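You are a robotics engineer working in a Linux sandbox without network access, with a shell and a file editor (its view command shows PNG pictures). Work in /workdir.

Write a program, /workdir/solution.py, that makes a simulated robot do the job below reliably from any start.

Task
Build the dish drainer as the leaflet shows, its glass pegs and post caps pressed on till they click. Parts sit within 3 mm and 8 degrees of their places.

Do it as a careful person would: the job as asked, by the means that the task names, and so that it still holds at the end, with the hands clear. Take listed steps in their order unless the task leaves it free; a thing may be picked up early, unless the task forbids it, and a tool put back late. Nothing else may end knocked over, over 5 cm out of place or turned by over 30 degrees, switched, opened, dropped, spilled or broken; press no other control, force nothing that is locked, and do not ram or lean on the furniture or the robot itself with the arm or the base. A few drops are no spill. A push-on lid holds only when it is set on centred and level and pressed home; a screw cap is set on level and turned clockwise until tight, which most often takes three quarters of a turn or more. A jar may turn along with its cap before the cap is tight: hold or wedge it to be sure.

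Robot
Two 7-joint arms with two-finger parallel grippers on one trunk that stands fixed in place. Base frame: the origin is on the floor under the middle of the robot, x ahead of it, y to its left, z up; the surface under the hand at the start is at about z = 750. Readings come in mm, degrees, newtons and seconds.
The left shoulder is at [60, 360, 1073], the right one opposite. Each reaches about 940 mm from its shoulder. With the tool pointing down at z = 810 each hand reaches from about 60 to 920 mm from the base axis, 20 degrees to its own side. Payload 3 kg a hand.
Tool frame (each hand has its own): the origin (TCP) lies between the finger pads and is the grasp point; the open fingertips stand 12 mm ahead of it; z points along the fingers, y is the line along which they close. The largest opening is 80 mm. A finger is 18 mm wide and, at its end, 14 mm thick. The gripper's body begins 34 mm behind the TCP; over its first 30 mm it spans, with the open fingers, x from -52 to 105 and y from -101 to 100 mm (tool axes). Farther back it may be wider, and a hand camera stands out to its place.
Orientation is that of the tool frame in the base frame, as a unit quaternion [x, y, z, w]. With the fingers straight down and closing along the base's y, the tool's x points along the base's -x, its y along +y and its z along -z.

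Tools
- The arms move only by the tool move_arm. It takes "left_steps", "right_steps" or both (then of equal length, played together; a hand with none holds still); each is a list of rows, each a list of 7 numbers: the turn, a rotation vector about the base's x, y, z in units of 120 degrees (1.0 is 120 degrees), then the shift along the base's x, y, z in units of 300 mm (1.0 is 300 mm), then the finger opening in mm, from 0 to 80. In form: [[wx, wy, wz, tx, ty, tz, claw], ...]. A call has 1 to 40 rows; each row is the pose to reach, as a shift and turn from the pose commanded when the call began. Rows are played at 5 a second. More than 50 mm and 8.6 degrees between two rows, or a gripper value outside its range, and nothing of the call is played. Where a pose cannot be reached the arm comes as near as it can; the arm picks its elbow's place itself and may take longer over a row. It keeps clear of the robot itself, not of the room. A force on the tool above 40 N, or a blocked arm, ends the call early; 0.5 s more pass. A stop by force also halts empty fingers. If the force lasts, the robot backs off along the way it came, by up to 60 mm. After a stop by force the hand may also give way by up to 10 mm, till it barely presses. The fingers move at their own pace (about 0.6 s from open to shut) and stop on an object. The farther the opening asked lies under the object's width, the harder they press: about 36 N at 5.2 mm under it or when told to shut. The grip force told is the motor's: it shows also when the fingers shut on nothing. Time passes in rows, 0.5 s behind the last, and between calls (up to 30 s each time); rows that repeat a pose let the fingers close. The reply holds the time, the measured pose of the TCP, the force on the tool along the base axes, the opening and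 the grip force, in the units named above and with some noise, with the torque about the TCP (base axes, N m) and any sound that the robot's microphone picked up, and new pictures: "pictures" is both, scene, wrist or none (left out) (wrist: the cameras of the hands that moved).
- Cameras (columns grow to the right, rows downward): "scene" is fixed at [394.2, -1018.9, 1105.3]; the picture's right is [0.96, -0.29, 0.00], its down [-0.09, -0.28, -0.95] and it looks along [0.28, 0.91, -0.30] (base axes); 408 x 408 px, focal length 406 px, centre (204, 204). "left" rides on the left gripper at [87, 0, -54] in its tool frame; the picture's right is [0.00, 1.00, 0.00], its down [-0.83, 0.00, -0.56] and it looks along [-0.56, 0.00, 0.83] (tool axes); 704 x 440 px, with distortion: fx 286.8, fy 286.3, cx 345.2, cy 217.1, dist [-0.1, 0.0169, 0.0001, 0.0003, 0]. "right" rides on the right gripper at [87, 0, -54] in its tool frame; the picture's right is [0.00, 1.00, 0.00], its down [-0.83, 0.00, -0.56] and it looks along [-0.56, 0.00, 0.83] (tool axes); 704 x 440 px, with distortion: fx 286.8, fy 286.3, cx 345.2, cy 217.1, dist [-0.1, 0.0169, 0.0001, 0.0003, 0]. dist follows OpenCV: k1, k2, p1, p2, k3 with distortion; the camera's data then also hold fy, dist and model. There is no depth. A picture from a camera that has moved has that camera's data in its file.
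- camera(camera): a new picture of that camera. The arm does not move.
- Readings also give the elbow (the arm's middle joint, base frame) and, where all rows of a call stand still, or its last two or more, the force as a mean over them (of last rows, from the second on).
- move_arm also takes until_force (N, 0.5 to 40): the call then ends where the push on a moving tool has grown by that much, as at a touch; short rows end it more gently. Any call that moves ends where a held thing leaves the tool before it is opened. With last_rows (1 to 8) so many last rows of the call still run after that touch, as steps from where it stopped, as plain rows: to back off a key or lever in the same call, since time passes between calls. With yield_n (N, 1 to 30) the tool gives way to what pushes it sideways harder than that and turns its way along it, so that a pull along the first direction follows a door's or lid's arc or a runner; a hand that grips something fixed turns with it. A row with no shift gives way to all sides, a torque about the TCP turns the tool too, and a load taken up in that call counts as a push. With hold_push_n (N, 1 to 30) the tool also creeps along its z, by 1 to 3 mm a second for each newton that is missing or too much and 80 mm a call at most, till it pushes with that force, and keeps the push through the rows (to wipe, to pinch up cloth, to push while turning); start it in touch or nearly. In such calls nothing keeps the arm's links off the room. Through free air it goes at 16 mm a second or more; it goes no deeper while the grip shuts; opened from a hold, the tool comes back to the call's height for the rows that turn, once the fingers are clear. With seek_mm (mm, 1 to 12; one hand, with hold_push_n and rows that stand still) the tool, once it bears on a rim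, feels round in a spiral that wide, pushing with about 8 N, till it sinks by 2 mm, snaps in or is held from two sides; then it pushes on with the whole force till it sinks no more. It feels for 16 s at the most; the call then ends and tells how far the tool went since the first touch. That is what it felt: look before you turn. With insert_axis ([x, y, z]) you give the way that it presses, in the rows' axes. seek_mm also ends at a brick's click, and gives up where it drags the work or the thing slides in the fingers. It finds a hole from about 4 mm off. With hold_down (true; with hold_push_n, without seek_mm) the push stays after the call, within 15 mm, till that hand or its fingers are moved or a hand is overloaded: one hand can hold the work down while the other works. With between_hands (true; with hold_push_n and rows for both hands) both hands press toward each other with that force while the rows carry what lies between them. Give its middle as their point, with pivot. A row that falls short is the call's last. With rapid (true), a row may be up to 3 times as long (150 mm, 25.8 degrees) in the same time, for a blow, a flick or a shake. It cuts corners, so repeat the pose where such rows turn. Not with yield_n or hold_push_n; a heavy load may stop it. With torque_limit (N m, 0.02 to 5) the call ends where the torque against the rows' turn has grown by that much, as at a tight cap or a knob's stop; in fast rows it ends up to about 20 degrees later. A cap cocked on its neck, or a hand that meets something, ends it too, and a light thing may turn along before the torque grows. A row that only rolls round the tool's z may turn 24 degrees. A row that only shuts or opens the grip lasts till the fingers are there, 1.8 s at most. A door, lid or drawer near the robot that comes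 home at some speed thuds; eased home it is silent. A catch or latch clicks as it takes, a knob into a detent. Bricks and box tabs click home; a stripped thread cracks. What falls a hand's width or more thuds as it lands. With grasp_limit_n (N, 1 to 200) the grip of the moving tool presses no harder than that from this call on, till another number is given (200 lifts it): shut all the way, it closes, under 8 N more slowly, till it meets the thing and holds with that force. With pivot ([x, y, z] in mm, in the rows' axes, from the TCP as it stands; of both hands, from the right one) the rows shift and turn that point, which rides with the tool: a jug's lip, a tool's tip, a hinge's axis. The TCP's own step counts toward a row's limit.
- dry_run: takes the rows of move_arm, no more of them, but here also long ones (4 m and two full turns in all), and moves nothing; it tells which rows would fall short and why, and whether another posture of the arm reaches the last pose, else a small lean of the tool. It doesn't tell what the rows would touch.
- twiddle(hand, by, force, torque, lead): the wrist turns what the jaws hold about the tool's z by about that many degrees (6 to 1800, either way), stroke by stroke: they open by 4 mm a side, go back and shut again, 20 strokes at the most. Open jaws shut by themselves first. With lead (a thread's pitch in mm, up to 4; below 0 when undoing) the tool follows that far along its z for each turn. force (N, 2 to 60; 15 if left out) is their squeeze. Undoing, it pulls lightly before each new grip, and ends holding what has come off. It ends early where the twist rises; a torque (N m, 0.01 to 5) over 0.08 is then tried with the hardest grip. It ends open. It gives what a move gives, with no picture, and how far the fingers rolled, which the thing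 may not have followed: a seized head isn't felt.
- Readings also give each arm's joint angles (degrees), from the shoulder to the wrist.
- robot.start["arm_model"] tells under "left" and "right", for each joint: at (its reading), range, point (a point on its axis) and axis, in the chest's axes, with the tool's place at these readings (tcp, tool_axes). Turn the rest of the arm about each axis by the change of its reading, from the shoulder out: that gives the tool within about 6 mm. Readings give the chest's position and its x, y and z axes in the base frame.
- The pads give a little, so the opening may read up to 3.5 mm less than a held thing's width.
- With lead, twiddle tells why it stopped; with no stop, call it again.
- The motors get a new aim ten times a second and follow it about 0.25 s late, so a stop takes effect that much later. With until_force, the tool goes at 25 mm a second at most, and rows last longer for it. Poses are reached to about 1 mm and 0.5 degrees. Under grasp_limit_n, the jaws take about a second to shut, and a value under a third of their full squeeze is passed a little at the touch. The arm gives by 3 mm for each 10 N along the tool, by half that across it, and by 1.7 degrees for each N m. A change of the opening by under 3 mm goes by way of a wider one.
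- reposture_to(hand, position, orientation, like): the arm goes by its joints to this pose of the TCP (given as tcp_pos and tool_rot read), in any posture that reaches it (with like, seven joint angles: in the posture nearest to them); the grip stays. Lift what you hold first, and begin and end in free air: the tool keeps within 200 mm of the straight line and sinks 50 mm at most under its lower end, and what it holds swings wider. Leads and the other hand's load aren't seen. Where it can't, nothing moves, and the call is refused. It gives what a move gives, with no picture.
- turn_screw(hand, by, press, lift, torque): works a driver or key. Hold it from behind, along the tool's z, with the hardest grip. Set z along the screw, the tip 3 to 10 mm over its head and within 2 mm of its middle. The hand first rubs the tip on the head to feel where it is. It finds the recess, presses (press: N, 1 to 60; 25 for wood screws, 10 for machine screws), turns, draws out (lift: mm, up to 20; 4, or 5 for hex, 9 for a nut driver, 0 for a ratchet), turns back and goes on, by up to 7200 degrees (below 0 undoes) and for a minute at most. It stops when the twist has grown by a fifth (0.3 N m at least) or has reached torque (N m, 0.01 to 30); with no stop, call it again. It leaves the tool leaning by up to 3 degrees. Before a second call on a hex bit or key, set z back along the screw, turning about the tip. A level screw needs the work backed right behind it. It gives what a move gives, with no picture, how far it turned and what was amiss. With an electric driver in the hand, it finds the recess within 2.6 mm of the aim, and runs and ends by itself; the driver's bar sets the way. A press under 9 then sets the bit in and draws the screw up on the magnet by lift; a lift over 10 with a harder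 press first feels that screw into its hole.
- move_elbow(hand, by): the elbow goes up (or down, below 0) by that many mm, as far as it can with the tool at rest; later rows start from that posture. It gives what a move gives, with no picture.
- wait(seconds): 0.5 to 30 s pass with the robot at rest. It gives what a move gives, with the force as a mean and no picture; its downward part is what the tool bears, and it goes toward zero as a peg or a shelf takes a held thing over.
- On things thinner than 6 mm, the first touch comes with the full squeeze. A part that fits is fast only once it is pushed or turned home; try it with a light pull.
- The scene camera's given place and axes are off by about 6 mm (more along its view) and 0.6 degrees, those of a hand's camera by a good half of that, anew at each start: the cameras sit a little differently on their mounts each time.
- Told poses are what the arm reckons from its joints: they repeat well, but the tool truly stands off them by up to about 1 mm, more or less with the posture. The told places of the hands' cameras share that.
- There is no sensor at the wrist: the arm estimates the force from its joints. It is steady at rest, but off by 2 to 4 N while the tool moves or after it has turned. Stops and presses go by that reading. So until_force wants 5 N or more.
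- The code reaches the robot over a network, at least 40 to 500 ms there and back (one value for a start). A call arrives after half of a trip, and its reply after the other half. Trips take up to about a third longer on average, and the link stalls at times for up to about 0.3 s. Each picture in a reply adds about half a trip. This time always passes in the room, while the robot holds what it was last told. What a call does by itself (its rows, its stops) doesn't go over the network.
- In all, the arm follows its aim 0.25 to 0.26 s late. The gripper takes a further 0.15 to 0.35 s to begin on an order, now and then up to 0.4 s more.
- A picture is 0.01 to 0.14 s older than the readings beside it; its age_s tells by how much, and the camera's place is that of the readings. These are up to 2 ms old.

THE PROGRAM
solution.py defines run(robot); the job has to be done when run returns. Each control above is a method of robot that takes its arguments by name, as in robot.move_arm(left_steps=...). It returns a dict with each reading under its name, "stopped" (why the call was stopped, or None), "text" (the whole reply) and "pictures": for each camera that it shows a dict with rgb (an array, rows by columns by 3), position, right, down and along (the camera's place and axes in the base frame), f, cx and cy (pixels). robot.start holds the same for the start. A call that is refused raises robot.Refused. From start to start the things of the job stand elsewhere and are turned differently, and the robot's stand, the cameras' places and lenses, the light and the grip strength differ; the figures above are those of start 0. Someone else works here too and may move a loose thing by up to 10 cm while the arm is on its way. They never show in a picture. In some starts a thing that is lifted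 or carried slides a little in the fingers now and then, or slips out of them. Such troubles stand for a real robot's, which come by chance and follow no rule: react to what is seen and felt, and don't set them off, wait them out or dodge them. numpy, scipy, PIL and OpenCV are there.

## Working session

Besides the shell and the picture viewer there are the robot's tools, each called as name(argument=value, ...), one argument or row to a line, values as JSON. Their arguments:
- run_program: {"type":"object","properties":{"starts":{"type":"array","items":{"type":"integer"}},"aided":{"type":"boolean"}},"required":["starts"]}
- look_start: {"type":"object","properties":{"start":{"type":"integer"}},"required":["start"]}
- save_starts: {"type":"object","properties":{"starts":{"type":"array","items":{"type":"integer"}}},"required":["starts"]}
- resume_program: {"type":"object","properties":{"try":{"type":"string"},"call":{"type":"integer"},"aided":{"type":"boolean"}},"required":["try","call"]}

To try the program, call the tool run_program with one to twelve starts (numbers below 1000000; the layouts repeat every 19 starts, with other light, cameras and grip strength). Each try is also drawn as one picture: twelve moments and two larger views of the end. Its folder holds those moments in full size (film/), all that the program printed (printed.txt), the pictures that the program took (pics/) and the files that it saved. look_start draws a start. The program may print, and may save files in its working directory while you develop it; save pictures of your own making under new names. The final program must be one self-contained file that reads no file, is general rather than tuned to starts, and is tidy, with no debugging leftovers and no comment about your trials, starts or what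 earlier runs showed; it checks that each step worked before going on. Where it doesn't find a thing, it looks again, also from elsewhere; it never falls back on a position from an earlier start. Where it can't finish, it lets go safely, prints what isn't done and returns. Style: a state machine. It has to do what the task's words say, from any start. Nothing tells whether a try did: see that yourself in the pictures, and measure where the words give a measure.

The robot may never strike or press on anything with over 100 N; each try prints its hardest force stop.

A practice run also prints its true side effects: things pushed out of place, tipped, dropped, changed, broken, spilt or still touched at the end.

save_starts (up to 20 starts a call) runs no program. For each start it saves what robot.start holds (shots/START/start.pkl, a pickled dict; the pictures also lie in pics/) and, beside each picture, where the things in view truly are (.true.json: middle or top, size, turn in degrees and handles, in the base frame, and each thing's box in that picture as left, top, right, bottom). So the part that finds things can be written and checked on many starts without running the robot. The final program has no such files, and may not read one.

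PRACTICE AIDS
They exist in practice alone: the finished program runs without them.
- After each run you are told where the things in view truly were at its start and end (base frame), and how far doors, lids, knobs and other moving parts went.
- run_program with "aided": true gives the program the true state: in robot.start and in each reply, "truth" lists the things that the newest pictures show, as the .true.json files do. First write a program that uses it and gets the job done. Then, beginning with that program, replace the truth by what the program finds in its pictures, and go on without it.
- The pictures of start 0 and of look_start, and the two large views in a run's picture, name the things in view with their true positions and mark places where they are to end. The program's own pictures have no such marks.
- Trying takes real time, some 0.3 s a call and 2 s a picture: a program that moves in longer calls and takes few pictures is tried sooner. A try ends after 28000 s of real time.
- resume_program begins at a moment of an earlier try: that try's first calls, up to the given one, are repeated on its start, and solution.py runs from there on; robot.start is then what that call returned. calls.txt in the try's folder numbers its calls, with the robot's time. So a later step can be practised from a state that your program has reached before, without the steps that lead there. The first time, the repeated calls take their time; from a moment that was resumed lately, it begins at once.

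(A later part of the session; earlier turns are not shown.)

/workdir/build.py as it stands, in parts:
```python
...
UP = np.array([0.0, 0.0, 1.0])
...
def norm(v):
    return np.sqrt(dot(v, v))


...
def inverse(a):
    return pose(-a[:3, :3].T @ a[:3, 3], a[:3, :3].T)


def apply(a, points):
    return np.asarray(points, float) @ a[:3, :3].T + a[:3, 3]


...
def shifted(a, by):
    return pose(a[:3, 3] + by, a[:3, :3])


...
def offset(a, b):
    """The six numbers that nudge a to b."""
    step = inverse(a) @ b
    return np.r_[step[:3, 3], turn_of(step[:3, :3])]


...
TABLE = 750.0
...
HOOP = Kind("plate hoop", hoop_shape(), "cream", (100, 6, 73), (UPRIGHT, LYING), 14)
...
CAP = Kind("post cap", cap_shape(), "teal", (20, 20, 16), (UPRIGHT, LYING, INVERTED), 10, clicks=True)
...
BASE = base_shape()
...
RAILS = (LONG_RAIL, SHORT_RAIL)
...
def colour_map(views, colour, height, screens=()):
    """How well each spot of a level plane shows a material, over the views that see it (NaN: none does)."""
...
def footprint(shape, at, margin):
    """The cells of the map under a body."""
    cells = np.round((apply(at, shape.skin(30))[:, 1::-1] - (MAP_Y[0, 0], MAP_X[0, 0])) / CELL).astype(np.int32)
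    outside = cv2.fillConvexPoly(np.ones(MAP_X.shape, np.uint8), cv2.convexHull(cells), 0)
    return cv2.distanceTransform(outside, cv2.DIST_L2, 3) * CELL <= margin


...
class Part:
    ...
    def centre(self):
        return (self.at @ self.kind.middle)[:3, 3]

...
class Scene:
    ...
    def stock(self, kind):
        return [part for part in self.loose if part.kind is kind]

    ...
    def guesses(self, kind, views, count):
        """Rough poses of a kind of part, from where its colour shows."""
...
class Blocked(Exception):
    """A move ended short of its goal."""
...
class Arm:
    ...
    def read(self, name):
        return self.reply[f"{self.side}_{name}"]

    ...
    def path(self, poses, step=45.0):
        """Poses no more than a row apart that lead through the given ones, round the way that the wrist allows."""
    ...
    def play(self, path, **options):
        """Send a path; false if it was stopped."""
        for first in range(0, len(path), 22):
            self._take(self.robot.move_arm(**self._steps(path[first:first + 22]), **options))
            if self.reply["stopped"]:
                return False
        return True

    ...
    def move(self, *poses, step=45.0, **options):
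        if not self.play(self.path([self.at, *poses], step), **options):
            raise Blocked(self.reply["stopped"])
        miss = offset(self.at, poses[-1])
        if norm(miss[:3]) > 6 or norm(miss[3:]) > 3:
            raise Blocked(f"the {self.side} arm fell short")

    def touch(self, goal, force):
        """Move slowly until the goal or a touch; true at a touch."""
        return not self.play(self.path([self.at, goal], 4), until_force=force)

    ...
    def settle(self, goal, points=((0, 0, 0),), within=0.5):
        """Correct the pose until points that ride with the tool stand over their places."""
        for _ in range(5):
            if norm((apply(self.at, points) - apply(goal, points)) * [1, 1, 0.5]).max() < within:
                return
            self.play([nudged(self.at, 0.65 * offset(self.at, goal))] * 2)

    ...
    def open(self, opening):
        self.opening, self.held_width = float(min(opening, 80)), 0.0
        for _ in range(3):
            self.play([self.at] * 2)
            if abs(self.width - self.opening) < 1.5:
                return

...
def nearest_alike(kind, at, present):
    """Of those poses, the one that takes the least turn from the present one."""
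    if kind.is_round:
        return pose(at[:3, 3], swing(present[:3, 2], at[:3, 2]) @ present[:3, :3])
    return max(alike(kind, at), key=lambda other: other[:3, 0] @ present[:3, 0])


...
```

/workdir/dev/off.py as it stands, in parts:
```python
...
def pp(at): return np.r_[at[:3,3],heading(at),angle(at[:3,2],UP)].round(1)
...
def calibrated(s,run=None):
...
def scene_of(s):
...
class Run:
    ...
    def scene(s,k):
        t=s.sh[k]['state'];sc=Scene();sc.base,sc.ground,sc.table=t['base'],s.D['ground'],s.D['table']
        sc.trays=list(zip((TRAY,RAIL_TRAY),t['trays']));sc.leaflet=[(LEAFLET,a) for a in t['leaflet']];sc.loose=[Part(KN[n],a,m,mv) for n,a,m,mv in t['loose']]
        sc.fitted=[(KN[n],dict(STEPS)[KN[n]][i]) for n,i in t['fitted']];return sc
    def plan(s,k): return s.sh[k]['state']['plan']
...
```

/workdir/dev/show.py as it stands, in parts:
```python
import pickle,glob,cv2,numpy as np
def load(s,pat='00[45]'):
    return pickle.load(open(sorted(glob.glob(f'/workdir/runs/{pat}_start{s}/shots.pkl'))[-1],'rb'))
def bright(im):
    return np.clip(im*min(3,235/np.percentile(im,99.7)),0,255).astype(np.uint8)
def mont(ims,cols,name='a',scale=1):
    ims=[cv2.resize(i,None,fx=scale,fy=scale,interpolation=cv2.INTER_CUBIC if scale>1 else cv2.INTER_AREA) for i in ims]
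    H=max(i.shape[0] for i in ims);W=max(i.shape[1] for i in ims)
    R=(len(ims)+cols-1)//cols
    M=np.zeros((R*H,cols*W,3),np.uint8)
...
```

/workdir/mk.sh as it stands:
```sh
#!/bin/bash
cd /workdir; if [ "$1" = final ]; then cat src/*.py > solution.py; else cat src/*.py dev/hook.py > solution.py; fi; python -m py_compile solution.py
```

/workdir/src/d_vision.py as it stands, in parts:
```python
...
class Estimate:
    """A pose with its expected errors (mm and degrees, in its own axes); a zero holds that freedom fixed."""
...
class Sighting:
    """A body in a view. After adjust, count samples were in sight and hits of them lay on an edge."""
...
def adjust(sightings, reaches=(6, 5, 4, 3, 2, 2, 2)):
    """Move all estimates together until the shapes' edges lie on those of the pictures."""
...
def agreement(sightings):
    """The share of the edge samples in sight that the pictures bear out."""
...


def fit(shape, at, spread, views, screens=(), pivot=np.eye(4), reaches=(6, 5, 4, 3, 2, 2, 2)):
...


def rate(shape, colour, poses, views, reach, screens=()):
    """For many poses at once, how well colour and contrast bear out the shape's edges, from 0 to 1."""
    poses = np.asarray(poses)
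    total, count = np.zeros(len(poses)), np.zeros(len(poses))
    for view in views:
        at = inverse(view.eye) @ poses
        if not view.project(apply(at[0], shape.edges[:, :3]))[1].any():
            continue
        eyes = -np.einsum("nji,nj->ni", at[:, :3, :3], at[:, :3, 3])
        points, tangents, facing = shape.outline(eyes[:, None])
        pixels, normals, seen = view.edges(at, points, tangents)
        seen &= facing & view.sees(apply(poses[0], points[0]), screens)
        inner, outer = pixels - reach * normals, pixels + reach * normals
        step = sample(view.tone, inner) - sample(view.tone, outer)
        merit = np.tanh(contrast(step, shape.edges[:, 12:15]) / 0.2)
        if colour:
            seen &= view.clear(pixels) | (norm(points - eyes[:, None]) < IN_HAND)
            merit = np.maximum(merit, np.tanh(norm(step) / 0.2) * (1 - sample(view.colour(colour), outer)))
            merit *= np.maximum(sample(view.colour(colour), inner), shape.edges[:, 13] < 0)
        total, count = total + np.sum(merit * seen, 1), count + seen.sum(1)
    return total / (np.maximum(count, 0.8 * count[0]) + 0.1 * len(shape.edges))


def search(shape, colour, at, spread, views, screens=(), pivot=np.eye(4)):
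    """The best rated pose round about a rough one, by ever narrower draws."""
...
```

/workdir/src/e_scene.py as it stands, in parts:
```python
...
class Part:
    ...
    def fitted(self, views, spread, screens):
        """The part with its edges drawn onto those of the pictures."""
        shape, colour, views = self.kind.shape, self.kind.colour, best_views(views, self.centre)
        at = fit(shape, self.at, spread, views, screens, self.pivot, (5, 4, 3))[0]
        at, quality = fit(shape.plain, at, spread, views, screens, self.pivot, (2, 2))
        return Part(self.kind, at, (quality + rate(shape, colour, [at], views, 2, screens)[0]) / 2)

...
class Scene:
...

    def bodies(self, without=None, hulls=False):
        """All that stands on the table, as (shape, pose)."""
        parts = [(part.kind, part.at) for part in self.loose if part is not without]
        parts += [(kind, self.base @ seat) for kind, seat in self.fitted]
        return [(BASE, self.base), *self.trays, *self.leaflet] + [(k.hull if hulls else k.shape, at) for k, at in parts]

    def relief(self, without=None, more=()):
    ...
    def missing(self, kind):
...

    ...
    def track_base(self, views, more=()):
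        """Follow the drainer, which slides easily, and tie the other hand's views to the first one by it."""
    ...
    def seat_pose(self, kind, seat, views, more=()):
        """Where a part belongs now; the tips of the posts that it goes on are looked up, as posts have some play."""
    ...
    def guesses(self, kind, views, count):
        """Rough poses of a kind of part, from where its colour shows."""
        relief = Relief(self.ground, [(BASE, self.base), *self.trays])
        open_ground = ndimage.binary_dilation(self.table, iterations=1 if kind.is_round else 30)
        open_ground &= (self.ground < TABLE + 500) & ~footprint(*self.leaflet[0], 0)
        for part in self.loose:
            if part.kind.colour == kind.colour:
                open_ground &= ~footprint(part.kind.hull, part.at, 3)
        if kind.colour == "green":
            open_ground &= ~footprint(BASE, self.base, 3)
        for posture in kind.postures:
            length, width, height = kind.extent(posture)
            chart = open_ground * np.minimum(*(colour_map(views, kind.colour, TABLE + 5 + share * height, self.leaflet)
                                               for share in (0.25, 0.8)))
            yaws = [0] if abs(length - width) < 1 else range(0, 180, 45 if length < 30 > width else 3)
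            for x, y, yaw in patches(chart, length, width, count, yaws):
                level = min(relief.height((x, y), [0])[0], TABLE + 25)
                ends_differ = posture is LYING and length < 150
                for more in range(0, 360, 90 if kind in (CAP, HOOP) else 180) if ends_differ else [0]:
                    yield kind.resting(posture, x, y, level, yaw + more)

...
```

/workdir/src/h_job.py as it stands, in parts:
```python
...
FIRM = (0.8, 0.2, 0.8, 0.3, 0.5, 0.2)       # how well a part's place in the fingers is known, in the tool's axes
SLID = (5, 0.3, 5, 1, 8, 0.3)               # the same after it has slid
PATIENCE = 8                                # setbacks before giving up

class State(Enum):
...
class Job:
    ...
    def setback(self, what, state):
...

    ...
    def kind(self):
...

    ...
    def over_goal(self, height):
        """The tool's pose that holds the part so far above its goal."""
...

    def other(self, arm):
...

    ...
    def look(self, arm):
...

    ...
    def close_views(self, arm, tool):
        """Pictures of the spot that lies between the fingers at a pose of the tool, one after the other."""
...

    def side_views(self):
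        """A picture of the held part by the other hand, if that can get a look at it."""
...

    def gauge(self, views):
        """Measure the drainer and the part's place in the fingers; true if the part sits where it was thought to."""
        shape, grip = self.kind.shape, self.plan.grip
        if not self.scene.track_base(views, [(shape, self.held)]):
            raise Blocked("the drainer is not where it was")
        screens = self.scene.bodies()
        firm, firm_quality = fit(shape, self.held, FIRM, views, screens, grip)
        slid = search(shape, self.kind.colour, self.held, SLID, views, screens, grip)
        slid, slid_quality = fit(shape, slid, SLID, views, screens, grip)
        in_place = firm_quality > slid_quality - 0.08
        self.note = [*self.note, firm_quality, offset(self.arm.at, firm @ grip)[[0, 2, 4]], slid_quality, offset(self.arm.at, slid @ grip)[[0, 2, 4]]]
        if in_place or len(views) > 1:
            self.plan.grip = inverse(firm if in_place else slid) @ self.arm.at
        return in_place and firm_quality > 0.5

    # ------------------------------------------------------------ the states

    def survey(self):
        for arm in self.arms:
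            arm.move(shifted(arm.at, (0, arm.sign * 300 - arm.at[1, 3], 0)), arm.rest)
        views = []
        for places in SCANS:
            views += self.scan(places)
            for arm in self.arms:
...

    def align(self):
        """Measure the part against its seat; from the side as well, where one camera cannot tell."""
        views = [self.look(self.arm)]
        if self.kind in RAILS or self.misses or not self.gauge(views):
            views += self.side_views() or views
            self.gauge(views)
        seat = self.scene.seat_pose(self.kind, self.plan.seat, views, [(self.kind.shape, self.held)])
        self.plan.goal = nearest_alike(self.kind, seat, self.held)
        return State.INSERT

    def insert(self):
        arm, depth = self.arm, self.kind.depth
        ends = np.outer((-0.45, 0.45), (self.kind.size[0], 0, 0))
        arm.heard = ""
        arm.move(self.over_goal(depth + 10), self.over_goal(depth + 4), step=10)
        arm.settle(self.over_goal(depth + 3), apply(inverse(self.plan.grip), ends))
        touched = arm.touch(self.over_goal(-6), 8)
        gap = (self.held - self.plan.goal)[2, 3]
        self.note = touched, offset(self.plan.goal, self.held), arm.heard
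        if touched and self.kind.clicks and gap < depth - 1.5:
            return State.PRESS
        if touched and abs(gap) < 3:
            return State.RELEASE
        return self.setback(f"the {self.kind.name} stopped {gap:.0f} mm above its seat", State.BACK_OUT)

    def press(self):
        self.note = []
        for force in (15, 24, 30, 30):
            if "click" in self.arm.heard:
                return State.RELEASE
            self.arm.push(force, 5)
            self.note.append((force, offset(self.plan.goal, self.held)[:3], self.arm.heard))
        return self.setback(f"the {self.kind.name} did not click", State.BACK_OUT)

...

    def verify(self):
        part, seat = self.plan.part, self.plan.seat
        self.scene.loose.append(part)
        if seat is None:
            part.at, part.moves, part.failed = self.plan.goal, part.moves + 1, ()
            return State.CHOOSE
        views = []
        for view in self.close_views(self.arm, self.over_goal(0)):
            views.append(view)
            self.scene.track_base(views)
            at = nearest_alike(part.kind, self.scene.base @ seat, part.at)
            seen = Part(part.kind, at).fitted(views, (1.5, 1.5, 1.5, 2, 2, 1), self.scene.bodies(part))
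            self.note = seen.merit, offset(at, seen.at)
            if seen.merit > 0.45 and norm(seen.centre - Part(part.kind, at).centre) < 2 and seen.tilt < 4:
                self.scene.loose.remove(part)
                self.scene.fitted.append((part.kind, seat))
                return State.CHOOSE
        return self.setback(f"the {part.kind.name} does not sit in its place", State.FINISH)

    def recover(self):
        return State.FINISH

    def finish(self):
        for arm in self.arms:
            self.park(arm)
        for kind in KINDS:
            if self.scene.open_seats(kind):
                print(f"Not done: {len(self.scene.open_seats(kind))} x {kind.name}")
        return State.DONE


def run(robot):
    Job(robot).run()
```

```bash
cd /workdir && cat src/g_plan.py dev/hook.py dev/off.py dev/det.py dev/plan.py
```

```text
# ---------------------------------------------------------------- planning

HAND_POINTS = HAND.skin(13)
FINGER_MARGINS, FINGER_COSTS = (1.25, 2.5, 5, 9), np.array([3.0, 1.5, 0.4, 0.0])
TIP_CLEARANCE = 1.3


@dataclass(eq=False)
class Grip:
    """A way to hold a part: the tool in the part's frame, the width there, and how much higher it would still hold."""
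    at: np.ndarray
    width: float
    slack: float
    cost: float


def grips(kind, spots, width, slack, spin=0, cost=0.0):
    """The grips at spots (x, z, cost), at every tilt that keeps the hand off the part."""
    found, points = [], kind.shape.skin(4)
    for (x, z, more), tilt in itertools.product(spots, range(-165, 181, 15)):
        at = flat(0, 0, 0, spin) @ tool_pose((x, 0, z), 0, tilt)
        if not HAND.holds(apply(inverse(at), points), 2).any():
            found.append(Grip(at, width, slack, cost + more))
    return found


GRIPS = {
    HOOP: grips(HOOP, [(0, 58, 0)], 6, 8) + grips(HOOP, [(0, 52, 0)], 19, 12.5, spin=90, cost=2),
    PEG: grips(PEG, [(0, 64, 0), (0, 70, 0.4), (0, 40, 0.6)], 13, 8),
    CUP: grips(CUP, [(0, 74, 0), (0, 81, 0.4), (0, 67, 0.3), (0, 44, 0.6)], 54, 8) + grips(CUP, [(0, 16, 1)], 49, 8),
    POST: grips(POST, [(0, 101, 0)], 9, 8) + grips(POST, [(0, 73, 0.5), (0, 50, 0.8)], 16, 9),
    LONG_RAIL: grips(LONG_RAIL, [(x, 6, abs(x) / 30) for x in range(-105, 106, 15)], 22, 15),
    SHORT_RAIL: grips(SHORT_RAIL, [(x, 6, abs(x) / 30) for x in range(-45, 46, 15)], 22, 15),
    CAP: grips(CAP, [(0, 13.5, 0), (0, 15.5, 0.3), (0, 8, 0.5), (0, 1, 1)], 20, 8),
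}


def alike(kind, at):
    """The poses that a part cannot be told apart in."""
    return np.array([at @ flat(0, 0, 0, spin) for spin in range(0, 360, 15 if kind.is_round else 180)])


def nearest_alike(kind, at, present):
    """Of those poses, the one that takes the least turn from the present one."""
    if kind.is_round:
        return pose(at[:3, 3], swing(present[:3, 2], at[:3, 2]) @ present[:3, :3])
    return max(alike(kind, at), key=lambda other: other[:3, 0] @ present[:3, 0])


def lean(poses):
    """How far the tool is from pointing straight down."""
    return np.degrees(np.arccos(np.clip(-poses[..., 2, 2], -1, 1)))


def hand_cost(arm, relief, poses):
    """How awkward and how cramped each pose is for the arm and the hand; endless where it cannot be had."""
    cost, joints = arm.posture(poses)
    cost[relief.depth(joints, [12])[0] > 0] = np.inf
    possible = np.isfinite(cost)
    clear = relief.depth(apply_each(poses[possible], HAND_POINTS), (6, 12, 22)) < [[-3], [-6], [-12]]
    cost[possible] += np.array([np.inf, 2.0, 0.6, 0.0])[clear.sum(0)]
    return cost


def release_cost(arm, relief, poses, width):
    cost = hand_cost(arm, relief, poses) + excess(lean(poses), 0, 62) + lean(poses) / 20
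    clear = relief.depth(apply_each(poses, finger_shape(width + 8).skin(5)), FINGER_MARGINS) < -0.5
    return cost + np.r_[np.inf, FINGER_COSTS][clear.sum(0)]


@dataclass
class Transfer:
    """One pick and place: the tool's pose at the pick, and the pose that the part is to get."""
    cost: float
    arm: Arm
    part: Part
    grasp: np.ndarray
    grip: np.ndarray        # the tool in the part's frame once the fingers have squared it
    width: float
    opening: float
    goal: np.ndarray = None
    seat: np.ndarray = None     # its place in the drainer; none if it is only set down elsewhere


def grasps(arm, relief, part):
    """For each grip, the best way in which an arm can take up a part with it."""
    at, tries = part.at, []
    if part.kind.is_round and part.tilt > 1:
        at = at @ flat(0, 0, 0, np.degrees(np.arctan2(at[2, 1], at[2, 0])))
    for frame, grip in itertools.product(alike(part.kind, at), GRIPS[part.kind]):
        tool = frame @ grip.at
        if lean(tool) < 62 and abs(tool[2, 1]) < (0.25 if part.kind.is_round else 0.72):
            level = pose(tool[:3, 3], swing(tool[:3, 1], tool[:3, 1] * [1, 1, 0]) @ tool[:3, :3])
            tries.append((grip, tool, level))
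    found, best = [], {}
    for width, gap in itertools.product({grip.width for grip, _, _ in tries}, (8, 4.5)):
        group = [entry for entry in tries if entry[0].width == width]
        points = apply_each(np.array([level for _, _, level in group]), finger_shape(width + 2 * gap).skin(5))
        squeezed = apply_each(np.array([level for _, _, level in group]), finger_shape(width).skin(5))
        rises = np.maximum(relief.depth(points, FINGER_MARGINS), relief.depth(squeezed, [0])) + TIP_CLEARANCE
        for (grip, tool, level), rise in zip(group, np.maximum(rises.T, 0)):
            costs = FINGER_COSTS + 1.5 * excess(rise, 0.4 * grip.slack, grip.slack)
            cost = costs.min() + grip.cost + 3 * abs(tool[2, 1]) + (8 - gap) / 5 + lean(level) / 30
            if np.isfinite(cost):
                grasp = shifted(level, rise[costs.argmin()] * UP)
                held = inverse(part.at) @ tool @ inverse(level) @ grasp
                found.append((grip, Transfer(cost, arm, part, grasp, held, width, width + 2 * gap)))
    if found:
        for (grip, transfer), cost in zip(found, hand_cost(arm, relief, np.array([t.grasp for _, t in found]))):
            transfer.cost += cost + sum(3 for tool in part.failed if norm(offset(tool, transfer.grasp)) < 12)
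            if transfer.cost < (best[grip].cost if grip in best else np.inf):
                best[grip] = transfer
    return list(best.values())


def cost_of(transfer):
    return transfer.cost if transfer else np.inf


def best_transfer(choices, relief, goals):
    """Of several grasps, the one that best brings the part to one of the goals."""
    best = None
    for choice in sorted(choices, key=cost_of):
        if choice.cost >= cost_of(best) - 0.3:
            break
        near = goals[lean(goals @ choice.grip) < 62]
        if len(near):
            costs = choice.cost + release_cost(choice.arm, relief, near @ choice.grip, choice.width)
            if costs.min() < cost_of(best):
                best = replace(choice, cost=costs.min(), goal=near[costs.argmin()])
    return best


def route(arm, relief, goal, load):
    """Poses that lead up, across and down to a goal, no higher than the things on the way call for."""
    start, best = arm.ready if arm.resting else arm.at, None
    tips = np.vstack([finger_shape(arm.width).skin(9), finger_shape(arm.opening).skin(9), load])
    aside = (520, arm.sign * 200, (start[2, 3] + goal[2, 3]) / 2)
    for toll, via in ((0, []), (60, [pose(aside, start[:3, :3]), pose(aside, goal[:3, :3])])):
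        path = np.array([start, *arm.path([start, *via, goal], 12)])
        rise = np.max([relief.depth(apply_each(path, tips), [15])[0],
                       relief.depth(apply_each(path, HAND_POINTS), [4])[0],
                       relief.depth(arm.posture(path)[1], [0])[0]], 0)
        rise[np.cumprod(rise > 500) > 0] = 0
        height = np.max(path[:, 2, 3] + rise) + 22
        if best is None or height + toll < best[0]:
            best = height + toll, height, via
    _, height, via = best
    if height > 1180:
        raise Blocked("no clear way")
    up, *across = (shifted(at, max(height - at[2, 3], 0) * UP) for at in (start, *via, goal))
    ascent, descent = [up, up] * bool(height > start[2, 3]), [across[-1], goal] * bool(height > goal[2, 3])
    return [start] * arm.resting + ascent + across + descent


def close_poses(arm, relief, tool):
    """Two poses, side by side behind one of the tool's, that look at what lies between its fingers there."""
    found = []
    for side in (-1, 1):
        tries = np.array([shifted(nudged(tool, (0, side * aside, -80, 0, 0, 0)), rise * UP)
                          for rise in range(0, 151, 25) for aside in (55, 20, -10)])
        clear = relief.depth(apply_each(tries, finger_shape(80).skin(9)), [10])[0] < -10
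        found += list(tries[clear & np.isfinite(hand_cost(arm, relief, tries))][:1])
    return found or [shifted(tool, 80 * UP)]


def side_poses(arm, holder, relief, points, screens):
    """Poses from which an arm's camera sees points of what the other arm holds from the side; the best first."""
    poses, costs, fingers, across = [], [], finger_shape(80), holder.at[:3, 1]
    for span, elevation, yaw, pitch in itertools.product((240, 320, 400), (25, 35, 50), range(0, 360, 15), (0, -20)):
        way = turn((0, 0, yaw)) @ turn((0, elevation, 0)) @ [1, 0, 0]
        poses.append(camera_pose(points.mean(0) - span * way, yaw, pitch))
        costs.append(span / 100 - pitch / 50 - 5 * abs(way @ across))
    poses = np.array(poses)
    apart = norm(arm.posture(poses)[1][:, :, None] - holder.posture(holder.at[None])[1]).min((1, 2))
    costs = costs + hand_cost(arm, relief, poses) + excess(apart, 220, 110)
    costs[relief.depth(apply_each(poses, fingers.skin(9)), [15])[0] > -15] = np.inf
    for k in np.flatnonzero(np.isfinite(costs)):
        eye = poses[k] @ Camera.NOMINAL
        local = apply(inverse(eye), points)
        seen = (np.abs(local[:, :2]) < local[:, 2:] * (1.1, 0.7)).all(1)
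        costs[k] -= 10 * np.mean(seen & unscreened(eye[:3, 3], points, [(fingers, poses[k]), *screens]))
    return poses[np.argsort(costs)[:np.isfinite(costs).sum()]]


def resting_places(kind, table, reliefs, crews):
    """Poses at which a part can be set down, the roomiest first that an arm of each crew reaches well."""
    height = np.max([relief.layers[0][::2, ::2] for relief in reliefs], 0)
    bare = sum(ndimage.distance_transform_edt((np.abs(height - level) < 0.5) & table) * CELL
               for level in (TABLE, TABLE + PLATE))
    bare = np.minimum(bare, ndimage.distance_transform_edt(table) * CELL - 12).astype(np.float32)
    room = ndimage.distance_transform_edt(height < TABLE + 35) * CELL
    merit = np.minimum(room, 130) / 25 + np.minimum(bare, 45) / 15
    for arms in crews:
        merit -= np.maximum(np.min([arm.span(MAP_X, MAP_Y) for arm in arms], 0) - 660, 0) / 25
    cells, places = np.argwhere(bare[::3, ::3] > 12) * 3, []
    for posture in (LYING,) if kind is HOOP else (UPRIGHT, LYING) if kind.is_round else (UPRIGHT,):
        extent = kind.extent(posture)[:2]
        for yaw in [0] if kind.is_round and posture is UPRIGHT else np.arange(12) * (30 if posture is LYING else 15):
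            spine = np.linspace(-0.5, 0.5, 15)[:, None] * (turn((0, 0, yaw))[:2, :2] @ (extent - extent.min())) / CELL
            fitting = cells[sample(bare, (cells[:, None] + spine)[..., ::-1]).min(1) > extent.min() / 2 + 8]
            for _ in range(8 if np.ptp(extent) < 1 else 3):
                if len(fitting):
                    cell = tuple(fitting[merit[tuple(fitting.T)].argmax()])
                    at = kind.resting(posture, MAP_X[cell], MAP_Y[cell], height[cell], yaw)
                    places.append((merit[cell] - 4 * (posture is LYING), at))
                    fitting = fitting[norm(fitting - cell) * CELL > 50]
    return [at for _, at in sorted(places, key=lambda place: -place[0])]


class Planner:
    """Chooses which part goes where next, with which arm and grip."""
    DETOUR = 4.0                # what setting a part down on the way is reckoned to cost

    def __init__(self, scene, arms):
        self.scene, self.arms = scene, arms

    def choices(self, relief, part):
        return [choice for arm in self.arms for choice in grasps(arm, relief, part)]

    def direct(self, relief, part, seats):
        """For each seat the best transfer straight to it, if there is one."""
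        choices = self.choices(relief, part)
        found = [best_transfer(choices, relief, alike(part.kind, self.scene.base @ seat)) for seat in seats]
        return [transfer and replace(transfer, seat=seat) for transfer, seat in zip(found, seats)]

    def detour(self, part, seats, limit):
        """A transfer to a place from which the part, once it is due, reaches one of the seats within a cost."""
        now, later = self.scene.relief(part), self.scene.when_due(part.kind).relief(part)
        choices, best, weighed = self.choices(now, part), None, 0
        if not choices:
            return None
        givers = {choice.arm for choice in choices if choice.cost < min(map(cost_of, choices)) + 1.5}
        spans = {arm: min(arm.span(*(self.scene.base @ seat)[:2, 3]) for seat in seats) for arm in self.arms}
        takers = [arm for arm in self.arms if spans[arm] <= max(min(spans.values()), 720)]
        for place in resting_places(part.kind, self.scene.table, (now, later), (givers, takers)):
            first = best_transfer(choices, now, alike(part.kind, place))
            if first:
                onward = min(map(cost_of, self.direct(later, Part(part.kind, place), seats)))
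                first.cost, weighed = first.cost / 3 + onward, weighed + 1
                if onward < limit and first.cost < cost_of(best):
                    best = first
            if cost_of(best) < 1 + weighed / 4:
                break
        return best

    def crowding(self, part):
        """How far a hand over the part may reach over the base."""
        return max(125 - max(np.abs(apply(inverse(self.scene.base), part.centre)[:2]) - (150, 95)), 0)

    def clearing(self, due):
        """A transfer that brings a later part to a better place while there is still room to get at it."""
        for kind, seats in STEPS[KINDS.index(due) + 1:]:
            for part in self.scene.stock(kind):
                if not part.moves and (part.tilt > 20 or self.crowding(part)):
                    now = min(map(cost_of, self.choices(self.scene.relief(part), part)), default=np.inf)
                    later = min(map(cost_of, self.direct(self.scene.when_due(kind).relief(part), part, seats)))
                    if later > now + 3 and (transfer := self.detour(part, seats, later - 2)):
                        return transfer
        return None

    def next_transfer(self, kind, seats):
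        """Share out the parts among the open seats, and begin with the hardest pair."""
        parts = self.scene.stock(kind)
        table = [self.direct(self.scene.relief(part), part, seats) for part in parts]
        costs = np.array([[min(cost_of(transfer), 12) for transfer in row] for row in table])
        urgency = costs + [[self.crowding(part) / 10] for part in parts]
        for row, column in sorted(zip(*linear_sum_assignment(costs)), key=lambda pair: -urgency[pair]):
            transfer = table[row][column]
            if cost_of(transfer) > 7 + 3 * parts[row].moves:
                transfer = self.detour(parts[row], [seats[column]], cost_of(transfer) - self.DETOUR) or transfer
            if transfer:
                return transfer
        return None




# ---- development only
import pickle,time,traceback,os
np.set_printoptions(precision=1,suppress=True,linewidth=250)
_SH=[];_LOG=open('log.txt','w');_J=[]
def _f(x):
    if isinstance(x,(list,tuple)):return '('+' '.join(map(_f,x))+')'
    if isinstance(x,np.ndarray):return '['+' '.join('%.1f'%v for v in x.ravel())+']'
    if isinstance(x,(float,np.floating)):return '%.2f'%x
    return str(x)
def _log(*a): _LOG.write(' '.join(map(_f,a))+'\n');_LOG.flush()
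def _state(j):
    sc=j.scene;p=j.plan
    return dict(base=sc.base,trays=[a for _,a in sc.trays],leaflet=[a for _,a in sc.leaflet],loose=[(q.kind.name,q.at,q.merit,q.moves) for q in sc.loose],
      fitted=[(k.name,[s is x for x in dict(STEPS)[k]].index(True)) for k,s in sc.fitted],cams={a.side:(a.camera.mount,a.camera.wood) for a in j.arms},
      arms={a.side:(a.at,a.width,a.held_width) for a in j.arms},
      plan=p and dict(arm=p.arm.side,kind=p.part.kind.name,at=p.part.at,grasp=p.grasp,grip=p.grip,goal=p.goal,seat=p.seat,width=p.width,opening=p.opening))
_look=Arm.look
def _look2(s,*a):
    v=_look(s,*a);p=dict(s.reply['pictures'][s.side]);p['rgb']=cv2.imencode('.png',np.asarray(p['rgb']))[1]
    _SH.append(dict(tag=_J[0].now,hand=s.side,pic=p,tool=v.tool,w=s.width,truth=s.reply.get('truth'),state=_state(_J[0])));return v
Arm.look=_look2
_take=Arm._take;_N=[0]
def _take2(s,r):
    _N[0]+=1
    if r.get('heard') or (r['stopped'] and 'as much as was asked' not in r['stopped']): _log('   !',s.side,r['clock'],r.get('heard'),(r['stopped'] or '')[:130],r[s.side+'_tcp_pos'],r[s.side+'_gripper_width'])
    return _take(s,r)
Arm._take=_take2
_TR=open('trace.txt','w');_play=Arm.play
def _play2(s,path,**o):
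    try:return _play(s,path,**o)
    finally:
        r=s.reply;_TR.write(' '.join(map(_f,[r['clock'],_J[0].now,s.side[0],len(path),path[-1][:3,3],'err',(s.at-path[-1])[:3,3],turn_of(s.at[:3,:3]@path[-1][:3,:3].T),'F',np.array(s.read('force')),'w',s.width,'q',np.round(s.read('joint angles')).astype(int).tolist(),{k:v for k,v in o.items() if k!='insert_axis'} or '',
          [(k,str(v)[:90]) for k,v in r.items() if k not in s.robot.start and 'allow' not in k and 'mean' not in k and 'so far' not in k] or '']))+'\n');_TR.flush()
Arm.play=_play2
def _wrap(n):
    f=getattr(Job,n)
    def g(j):
        j.now=n;j.note='';j.scene.quality='';t=time.process_time();k=len(_SH);b=j.scene.base;r=None
        try:
            r=f(j);return r
        finally:
            p=j.plan;x=[]
            if n=='choose' and p:x=['==',p.part.kind.name,p.arm.side,p.cost,p.part.centre,'->',p.goal[:3,3],'seat' if p.seat is not None else 'DOWN','lean',round(float(lean(p.grasp))),round(float(lean(p.goal@p.grip)))]
            if n in('survey','search'):x=[(q.kind.name[-4:],q.centre.round(),round(q.tilt),q.merit) for q in j.scene.loose if q.kind not in PACKED or q.merit<.5 or q.tilt>3]+['missing',[j.scene.missing(k) for k in KINDS]]
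            if b is not None and j.scene.base is not b:x+=['base',j.scene.quality,offset(b,j.scene.base)[[0,1,2,5]]]
            if x or j.note!='':_log(n,'#%d-%d'%(k,len(_SH)-1) if len(_SH)>k else '','t%d'%max(a.reply['clock'] for a in j.arms),'%.0fs'%(time.process_time()-t),j.note,*x)
    setattr(Job,n,g)
for _s in State:
    if _s is not State.DONE:_wrap(_s.name.lower())
_sb=Job.setback
def _sb2(j,w,s): _log('SETBACK',str(w)[:150]);return _sb(j,str(w)[:90],s)
Job.setback=_sb2
def run(robot):
    j=Job(robot);_J.append(j)
    try:j.run()
    except Exception:_log(traceback.format_exc());print(traceback.format_exc()[-700:])
    finally:
        pickle.dump(dict(shots=_SH,ground=j.scene.ground,table=j.scene.table),open('shots.pkl','wb'));print('cpu %.0f'%time.process_time(),'pics',len(_SH))
import sys,time,glob; sys.path.insert(0,'/workdir/dev')
from show import *
exec(compile(''.join(open(f).read() for f in sorted(glob.glob('/workdir/src/*.py'))),'/workdir/build.py','exec'))
open('/workdir/build.py','w').write(''.join(open(f).read() for f in sorted(glob.glob('/workdir/src/*.py'))))
np.set_printoptions(precision=2,suppress=True,linewidth=200)
S=[0,1,4,7,8,10,11,12,13,15,16,17,18]
def mkviews(s):
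    D=load(s);cams={'left':Camera(),'right':Camera()};vs=[]
    for sh in D['shots']:
        p=sh['pic'];told=pose(p['position'],Rotation.from_matrix(np.array([p['right'],p['down'],p['along']]).T).as_matrix())@inverse(Camera.NOMINAL)
        told[:3,3]=(told[:3,3]+sh['pose'][0])/2
        v=View(cams[sh['hand']],p,told,80);v.rgb=p['rgb'];vs.append(v)
    return D,cams,vs
def draw(v,items,scale=1):
    im=cv2.resize(bright(v.rgb),None,fx=scale,fy=scale,interpolation=cv2.INTER_CUBIC)
    for sh,at in items:
        T=inverse(v.eye)@at;eye=inverse(T)[:3,3];X,Tn,fa=sh.outline(eye);uv,ok=v.project(apply(T,X))
        for p in (uv[ok&fa&~sh.hides(X,eye,-.4)]+.5)*scale-.5:cv2.circle(im,tuple(int(round(x)) for x in p),1,(255,0,0),-1)
    return im[::-1,::-1]
def pp(at): return np.r_[at[:3,3],heading(at),angle(at[:3,2],UP)].round(1)
import os
def survey_data(s,run=None):
    if run is None and s in S:
        D,cams,vs=mkviews(s);return D,cams,vs[:4]+vs[8:12]+vs[4:8]+vs[12:18]
    D=load(s,run or '007');cams={'left':Camera(),'right':Camera()};vs=[]
    for sh in D['shots']:
        v=View(cams[sh['hand']],sh['pic'],sh['tool'],sh['w']);v.rgb=sh['pic']['rgb'];v.tag=sh['tag'];vs.append(v)
    return D,cams,vs
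def calibrated(s,run=None):
    D,cams,vs=survey_data(s,run);f=f'/workdir/dev/cache/cal{s}{run}.pkl'
    if not os.path.exists(f):
        rv,lv,sv=vs[:4],vs[4:8],vs[:8]
        calibrate_on_fingers(cams['right'],rv);calibrate_on_fingers(cams['left'],lv)
        x,y,a=patches(colour_map(sv,'green',762),300,190,1,range(0,180,3))[0]
        c=[search(BASE,None,flat(x,y,750,a+k),(4,4,0,0,0,1.5),sv[2:6]) for k in(0,180)];at=c[rate(BASE,None,c,sv,2).argmax()]
        body=Estimate(at,(5,5,.3,0,0,2));mounts={c:Estimate(c.mount,(2,2,2,.3,.3,.3)) for c in cams.values()}
        adjust([Sighting(v,BASE,body,mount=mounts[v.camera]) for v in sv]+finger_sightings(rv,mounts[cams['right']])+finger_sightings(lv,mounts[cams['left']]))
        pickle.dump(({h:(mounts[c].at,c.wood) for h,c in cams.items()},body.at),open(f,'wb'))
    m,B=pickle.load(open(f,'rb'))
    for h in cams: cams[h].mount,cams[h].wood=m[h]
    return D,cams,vs,B
def ray(v,uv):
    r=cv2.undistortPoints(((np.array(uv,float)-v.centre)/v.focal).reshape(-1,1,2),np.eye(3),np.array(v.distortion))[0,0]
    return v.eye[:3,3],v.eye[:3,:3]@[*r,1]
KN={k.name:k for k in KINDS}
def scene_of(s):
    b,g,t,tr,lf,ps=pickle.load(open(f'/workdir/dev/cache/scene{s}.pkl','rb'));sc=Scene();sc.base,sc.ground,sc.table=b,np.where(g<800,np.minimum(g,775),g),t
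    sc.trays=list(zip((TRAY,RAIL_TRAY),tr));sc.leaflet=[(LEAFLET,lf)];sc.loose=[Part(KN[n],a) for n,a in ps];return sc
class FakeRobot:
    start=pickle.load(open('/workdir/shots/5/start.pkl','rb'))
def arms(): return [Arm(FakeRobot,s) for s in ('left','right')]
def top(sc,marks=()):
    h=sc.relief().layers[0]-750;im=cv2.applyColorMap(np.clip(np.sqrt(np.maximum(h,0))*18,0,255).astype(np.uint8),cv2.COLORMAP_TURBO)[...,::-1].copy()
    im[~np.kron(sc.table,np.ones((2,2),bool))]//=2
    for p,c in [(p.centre,(255,255,255)) for p in sc.stock(CAP)]+[(m,(255,0,255)) for m in marks]:
        cv2.circle(im,tuple(((p[:2]-Relief.ORIGIN)/1.25).astype(int)[::-1].tolist()),12,c,2)
    return im[60:660,60:1120][::-1,::-1]
class Run:
    def __init__(s,name):
        s.D=pickle.load(open(sorted(glob.glob(f'/workdir/runs/{name}/shots.pkl') or glob.glob(f'/workdir/runs/{name}*/shots.pkl'))[-1],'rb'));s.sh=s.D['shots'];s.cams={h:Camera() for h in ('left','right')}
        for h,c in s.cams.items(): c.mount,c.wood=s.sh[-1]['state']['cams'][h]
    def view(s,k):
        x=s.sh[k];p=dict(x['pic']);p['rgb']=cv2.imdecode(p['rgb'],1);o,w,_=x['state']['arms']['left' if x['hand']=='right' else 'right']
        v=View(s.cams[x['hand']],p,x['tool'],x['w'],[(HAND,o),(finger_shape(w),o)]);v.rgb=p['rgb'];return v
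    def scene(s,k):
        t=s.sh[k]['state'];sc=Scene();sc.base,sc.ground,sc.table=t['base'],s.D['ground'],s.D['table']
        sc.trays=list(zip((TRAY,RAIL_TRAY),t['trays']));sc.leaflet=[(LEAFLET,a) for a in t['leaflet']];sc.loose=[Part(KN[n],a,m,mv) for n,a,m,mv in t['loose']]
        sc.fitted=[(KN[n],dict(STEPS)[KN[n]][i]) for n,i in t['fitted']];return sc
    def plan(s,k): return s.sh[k]['state']['plan']
    def part(s,k,sc): return min(sc.loose,key=lambda q:distance(q.at,s.plan(k)['at']))
    def held(s,k): p=s.plan(k);return s.sh[k]['state']['arms'][p['arm']][0]@inverse(p['grip'])
def crop(v,items,point,half=110,scale=2):
    im=draw(v,items,scale);u=(v.size-1-v.project(apply(inverse(v.eye),point))[0])*scale
    return cv2.getRectSubPix(np.ascontiguousarray(im),(int(2*half*scale),)*2,tuple(map(float,u)))
from off import *
from multiprocessing import Pool
def one(s):
    D,c,vs,B=calibrated(s);sv=vs[:8];t0=time.time();sc=Scene();sc.base=B;sc.chart_room(sv);o=f'{s} L{pp(sc.leaflet[0][1])[[0,1,3]].round()} {fit(LEAFLET,sc.leaflet[0][1],(2,2,2,0,0,0),sv)[1]:.1f}'
    for k in (HOOP,POST,PEG,LONG_RAIL,SHORT_RAIL,CUP,CAP):
        sc.find(k,sv);st=sc.stock(k);T=[t for t in D['truth'] if t['name']==k.name]
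        e=[min([np.linalg.norm(p.centre-t['centre']) for p in st]+[99]) for t in T]
        rest=[p.merit for p in sc.tried if not any(p.overlaps(q) for q in sc.loose)]
        o+=f" | {k.name.split()[-1] if 'rail' not in k.name else k.name[:2]}{'!'*sc.missing(k)} {max(e+[0]):.0f} m{min([p.merit for p in st]+[1]):.2f}"+(f"/{max(rest):.2f}" if rest else '')+''.join(f' t{p.tilt:.0f}' for p in st if p.tilt>8)
    pickle.dump((sc.base,sc.ground,sc.table,[a for _,a in sc.trays],sc.leaflet[0][1],[(p.kind.name,p.at) for p in sc.loose]),open(f'cache/scene{s}.pkl','wb'))
    return o.replace('m0.','m.')+f' {time.time()-t0:.0f}s'
if __name__=='__main__':
    for o in Pool(2).imap(one,[int(a) for a in sys.argv[1:]] or range(19)):print(o)
from off import *
from multiprocessing import Pool
def one(s):
    sc=scene_of(s);P=Planner(sc,arms());t0=time.time();o=f'{s}:'
    for kind in KINDS:
        o+=' |'
        while sc.stock(kind):
            seats=sc.open_seats(kind)
            t=(len(seats)==len(dict(STEPS)[kind]) and P.clearing(kind)) or P.next_transfer(kind,seats)
            if not t: o+=' NONE';sc.loose.remove(sc.stock(kind)[0]);sc.fitted.append((kind,seats[0]));continue
            o+=f' {t.arm.side[0]}{t.cost:.0f}'+(f'/{lean(t.grasp):.0f}>{lean(t.goal@t.grip):.0f}' if max(lean(t.grasp),lean(t.goal@t.grip))>18 else '');sc.loose.remove(t.part)
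            if t.seat is None:
                p=Part(t.part.kind,t.goal,moves=t.part.moves+1);sc.loose.append(p);o+=f'[{p.kind.name.split()[1]} {p.centre[0]:.0f},{p.centre[1]:.0f}{" L"*int(p.tilt>45)}]'
            else: sc.fitted.append((kind,t.seat))
    return o+f' {time.time()-t0:.0f}s'
if __name__=='__main__':
    for o in Pool(2).imap(one,[int(a) for a in sys.argv[1:]] or range(19)):print(o,flush=True)
```

```bash
cd /workdir/dev && cat show.py | head -40 && export OMP_NUM_THREADS=1 && cat > t.py <<'E'
from off import *
D,c,vs,B=calibrated(12);sv=vs[:8];sc=scene_of(12)
print([(p.centre.round(),round(p.tilt)) for p in sc.stock(CAP)], pp(sc.leaflet[0][1]))
sc.loose=[p for p in sc.loose if p.kind is not CAP]
i,j=int((792-200)/2.5),int((38+720)/2.5)
print(sc.table[i,j],footprint(*sc.leaflet[0],0)[i,j])
for sh in (.25,.8):
  for scr in (sc.leaflet,()):
    print(colour_map(sv,'teal',755+sh*16,scr)[i-4:i+5:2,j-4:j+5:2].round(1).tolist())
print([a[:3,3].round() for a in sc.guesses(CAP,sv,6) if a[2,2]>.9])
E
python t.py
```

```text
import pickle,glob,cv2,numpy as np
def load(s,pat='00[45]'):
    return pickle.load(open(sorted(glob.glob(f'/workdir/runs/{pat}_start{s}/shots.pkl'))[-1],'rb'))
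def bright(im):
    return np.clip(im*min(3,235/np.percentile(im,99.7)),0,255).astype(np.uint8)
def mont(ims,cols,name='a',scale=1):
    ims=[cv2.resize(i,None,fx=scale,fy=scale,interpolation=cv2.INTER_CUBIC if scale>1 else cv2.INTER_AREA) for i in ims]
    H=max(i.shape[0] for i in ims);W=max(i.shape[1] for i in ims)
    R=(len(ims)+cols-1)//cols
    M=np.zeros((R*H,cols*W,3),np.uint8)
    for k,i in enumerate(ims): M[k//cols*H:k//cols*H+i.shape[0],k%cols*W:k%cols*W+i.shape[1]]=i if i.ndim==3 else i[...,None]
    cv2.imwrite('/workdir/view/'+name+'.png',M[...,::-1])
[(array([778.,  -6., 758.]), 0), (array([431., -34., 758.]), 0), (array([ 841., -251.,  758.]), 0), (array([706., 516., 758.]), 90)] [857.9 117.4 750.    6.1  60. ]
True False
[[0.0, 0.20000000298023224, 0.10000000149011612, 0.10000000149011612, 0.0], [0.20000000298023224, 0.8999999761581421, 0.8999999761581421, 0.6000000238418579, 0.10000000149011612], [0.699999988079071, 1.0, 1.0, 0.4000000059604645, 0.10000000149011612], [0.699999988079071, 1.0, 1.0, 0.8999999761581421, 0.30000001192092896], [0.5, 1.0, 1.0, 0.8999999761581421, 0.10000000149011612]]
[[0.0, 0.20000000298023224, 0.10000000149011612, 0.10000000149011612, 0.0], [0.20000000298023224, 0.8999999761581421, 0.8999999761581421, 0.6000000238418579, 0.10000000149011612], [0.699999988079071, 1.0, 1.0, 0.4000000059604645, 0.10000000149011612], [0.699999988079071, 1.0, 1.0, 0.8999999761581421, 0.30000001192092896], [0.5, 1.0, 1.0, 0.8999999761581421, 0.10000000149011612]]
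[[0.20000000298023224, 0.30000001192092896, 0.5, 0.4000000059604645, 0.10000000149011612], [0.5, 0.800000011920929, 0.8999999761581421, 0.4000000059604645, 0.10000000149011612], [0.5, 1.0, 1.0, 0.699999988079071, 0.0], [0.30000001192092896, 1.0, 1.0, 0.699999988079071, 0.10000000149011612], [0.0, 0.20000000298023224, 0.4000000059604645, 0.10000000149011612, 0.0]]
[[0.20000000298023224, 0.30000001192092896, 0.5, 0.4000000059604645, 0.10000000149011612], [0.5, 0.800000011920929, 0.8999999761581421, 0.4000000059604645, 0.10000000149011612], [0.5, 1.0, 1.0, 0.699999988079071, 0.0], [0.30000001192092896, 1.0, 1.0, 0.699999988079071, 0.10000000149011612], [0.0, 0.20000000298023224, 0.4000000059604645, 0.10000000149011612, 0.0]]
[array([710., 518., 758.]), array([768., 510., 758.]), array([ 835., -248.,  750.]), array([430., -32., 750.]), array([775.,  -5., 750.]), array([712., 535., 750.])]
```

```bash
cd /workdir && python - <<'E'
import re
def sub(f,a,b):
    s=open(f).read();assert s.count(a)==1,(f,a,s.count(a));open(f,'w').write(s.replace(a,b))
f='src/e_scene.py'
sub(f,'''        for part in self.loose:
            if part.kind.colour == kind.colour:
                open_ground &= ~footprint(part.kind.hull, part.at, 3)
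''','''        screens = self.leaflet + [(other.shape if other is HOOP else other.hull, at) for other, at in self.parts()
                                  if other.colour == kind.colour]
''')
sub(f,"TABLE + 5 + share * height, self.leaflet)","TABLE + 5 + share * height, screens)")
sub(f,'''    def bodies(self, without=None, hulls=False):
        """All that stands on the table, as (shape, pose)."""
        parts = [(part.kind, part.at) for part in self.loose if part is not without]
        parts += [(kind, self.base @ seat) for kind, seat in self.fitted]
        return [(BASE, self.base), *self.trays, *self.leaflet] + [(k.hull if hulls else k.shape, at) for k, at in parts]
''','''    def parts(self, without=None):
        """The loose and the fitted parts, as (kind, pose)."""
        return ([(part.kind, part.at) for part in self.loose if part is not without]
                + [(kind, self.base @ seat) for kind, seat in self.fitted])

    def bodies(self, without=None, hulls=False):
        """All that stands on the table, as (shape, pose)."""
        parts = [(kind.hull if hulls else kind.shape, at) for kind, at in self.parts(without)]
        return [(BASE, self.base), *self.trays, *self.leaflet, *parts]
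''')
sub(f,'''        at = fit(shape, self.at, spread, views, screens, self.pivot, (5, 4, 3))[0]
        at, quality = fit(shape.plain, at, spread, views, screens, self.pivot, (2, 2))
''','''        at, quality = fit_closely(shape, self.at, spread, views, screens, self.pivot)
''')
sub('src/d_vision.py','''def rate(shape''','''def fit_closely(shape, at, spread, views, screens, pivot):
    """A fit that is led by the colour cues, and ends on whatever edges are there."""
    body = Estimate(at, spread, pivot)
    adjust([Sighting(view, shape, body, screens) for view in views], (5, 4, 3))
    sightings = [Sighting(view, shape.plain, body, screens) for view in views]
    adjust(sightings, (2, 2))
    return body.at, agreement(sightings)


def rate(shape''')
f='src/h_job.py'
s=open(f).read()
a=s.index('    def gauge(');b=s.index('    # ------------------------------------------------------------ the states')
s=s[:a]+'''    def follow_drainer(self, views):
        if not self.scene.track_base(views, [(self.kind.shape, self.held)]):
            raise Blocked("the drainer is not where it was")

    def fit_held(self, views, spread):
        """The pose in which the pictures show the held part, and how well they do."""
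        shape, grip, screens = self.kind.shape, self.plan.grip, self.scene.bodies()
        at = self.held if spread is FIRM else search(shape, self.kind.colour, self.held, spread, views, screens, grip)
        at, quality = fit_closely(shape, at, spread, views, screens, grip)
        self.note = [*self.note, quality, offset(self.arm.at, at @ grip)[[0, 2, 4]]]
        return at, quality

    def gauge(self, views):
        """The pose of the held part, and whether it still sits where it was thought to."""
        self.follow_drainer(views)
        (firm, firm_quality), (slid, slid_quality) = self.fit_held(views, FIRM), self.fit_held(views, SLID)
        return (firm, firm_quality > 0.5) if firm_quality > slid_quality - 0.08 else (slid, False)

'''+s[b:]
a=s.index('    def align(');b=s.index('    def press(')
s=s[:a]+'''    def align(self):
        """Measure the part against its seat; from the side as well, where one camera cannot tell."""
        views = [self.look(self.arm)]
        held, unmoved = self.gauge(views)
        if self.kind in RAILS or self.misses or not unmoved:
            views += self.side_views()
            held = self.gauge(views)[0]
        self.plan.grip = inverse(held) @ self.arm.at
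        seat = self.scene.seat_pose(self.kind, self.plan.seat, views, [(self.kind.shape, held)])
        self.plan.goal = nearest_alike(self.kind, seat, held)
        return State.INSERT

    def insert(self):
        arm, depth = self.arm, self.kind.depth
        ends = np.outer((-0.45, 0.45), (self.kind.size[0], 0, 0))
        arm.heard = ""
        arm.move(self.over_goal(depth + 10), self.over_goal(depth + 4), step=10)
        arm.settle(self.over_goal(depth + 3), apply(inverse(self.plan.grip), ends))
        touched = self.kind in RAILS and arm.touch(self.over_goal(depth - 9), 8)
        if self.kind in RAILS and not touched:
            tipped = self.fit_held([self.look(arm)], TIPPED)[0]
            if norm(apply(tipped, ends) - apply(self.held, ends)).max() > 4:
                return self.setback(f"one end of the {self.kind.name} missed its post", State.BACK_OUT)
        touched = touched or arm.touch(self.over_goal(-6), 8)
        gap = (self.held - self.plan.goal)[2, 3]
        self.note = *self.note, touched, offset(self.plan.goal, self.held), arm.heard
        if gap > depth - (1.5 if self.kind.clicks else 5):
            return self.setback(f"the {self.kind.name} stopped {gap:.0f} mm above its seat", State.BACK_OUT)
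        return State.PRESS if self.kind.clicks and touched else State.RELEASE

'''+s[b:]
a=s.index('    def verify(');b=s.index('    def finish(')
s=s[:a]+'''    def verify(self):
        part, seat = self.plan.part, self.plan.seat
        self.scene.loose.append(part)
        if seat is None:
            part.at, part.moves, part.failed = self.plan.goal, part.moves + 1, ()
            return State.CHOOSE
        views = []
        for view in self.close_views(self.arm, self.over_goal(0)):
            views.append(view)
            self.scene.track_base(views)
            due = Part(part.kind, nearest_alike(part.kind, self.scene.base @ seat, part.at))
            seen = due.fitted(views, (1.5, 1.5, 1.5, 2, 2, 1), self.scene.bodies(part))
            self.note = *self.note, seen.merit, offset(due.at, seen.at)
            if seen.merit > 0.45 and norm(seen.centre - due.centre) < 2.5 and seen.tilt < 5:
                self.scene.loose.remove(part)
                self.scene.fitted.append((part.kind, seat))
                return State.CHOOSE
        return self.setback(f"the {part.kind.name} does not sit in its place", State.CHOOSE)

    def recover(self):
        """Get clear after a stop or a slip, and take up the work from what is there now."""
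        for arm in self.arms:
            arm.play([arm.at])
            if not arm.resting:
                arm.play(arm.path([arm.at, shifted(arm.at, max(TABLE + 230 - arm.at[2, 3], 0) * UP)], 15))
        if self.scene.ground is None:
            return State.SURVEY
        if self.plan and self.arm.held_width:
            return State.CARRY
        if self.plan:
            self.plan.part.failed += (self.plan.grasp,)
        return State.SEARCH if self.scene.missing(self.step) else State.CHOOSE

'''+s[b:]
s=s.replace('''PATIENCE = 8 ''','''TIPPED = (0, 0, 0, 0, 3, 0)                 # the same if it may have turned between the pads
PATIENCE = 8 ''')
open(f,'w').write(s)
E
cd dev && export OMP_NUM_THREADS=1 && python det.py 12 4 8 11 && cd .. && ./mk.sh
```

```text
12 L[858. 117.   6.] 0.8 | hoop 1 m.69 | post 1 m.77 | peg 1 m.93 | lo 1 m.86 | sh 1 m.83/0.45 | cup 0 m.72/0.55 t90 | cap 0 m.76 22s
4 L[815.  -9.  10.] 1.0 | hoop 1 m.63 | post 1 m.74 | peg 1 m.89 | lo 1 m.88/0.21 | sh 1 m.88/0.39 | cup 2 m.74/0.38 | cap 0 m.73 22s
8 L[912. 198.  -4.] 0.8 | hoop 1 m.70 | post 1 m.77 | peg 1 m.92 | lo 1 m.84 | sh 1 m.78/0.43 t18 | cup 15 m.56 t13 | cap 0 m.84 22s
11 L[889. 192.  -3.] 0.8 | hoop 1 m.77 | post 1 m.67 | peg 1 m.90 | lo 1 m.85 | sh 1 m.91/0.49 | cup 1 m.80/0.37 t56 | cap 0 m.83 22s
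```

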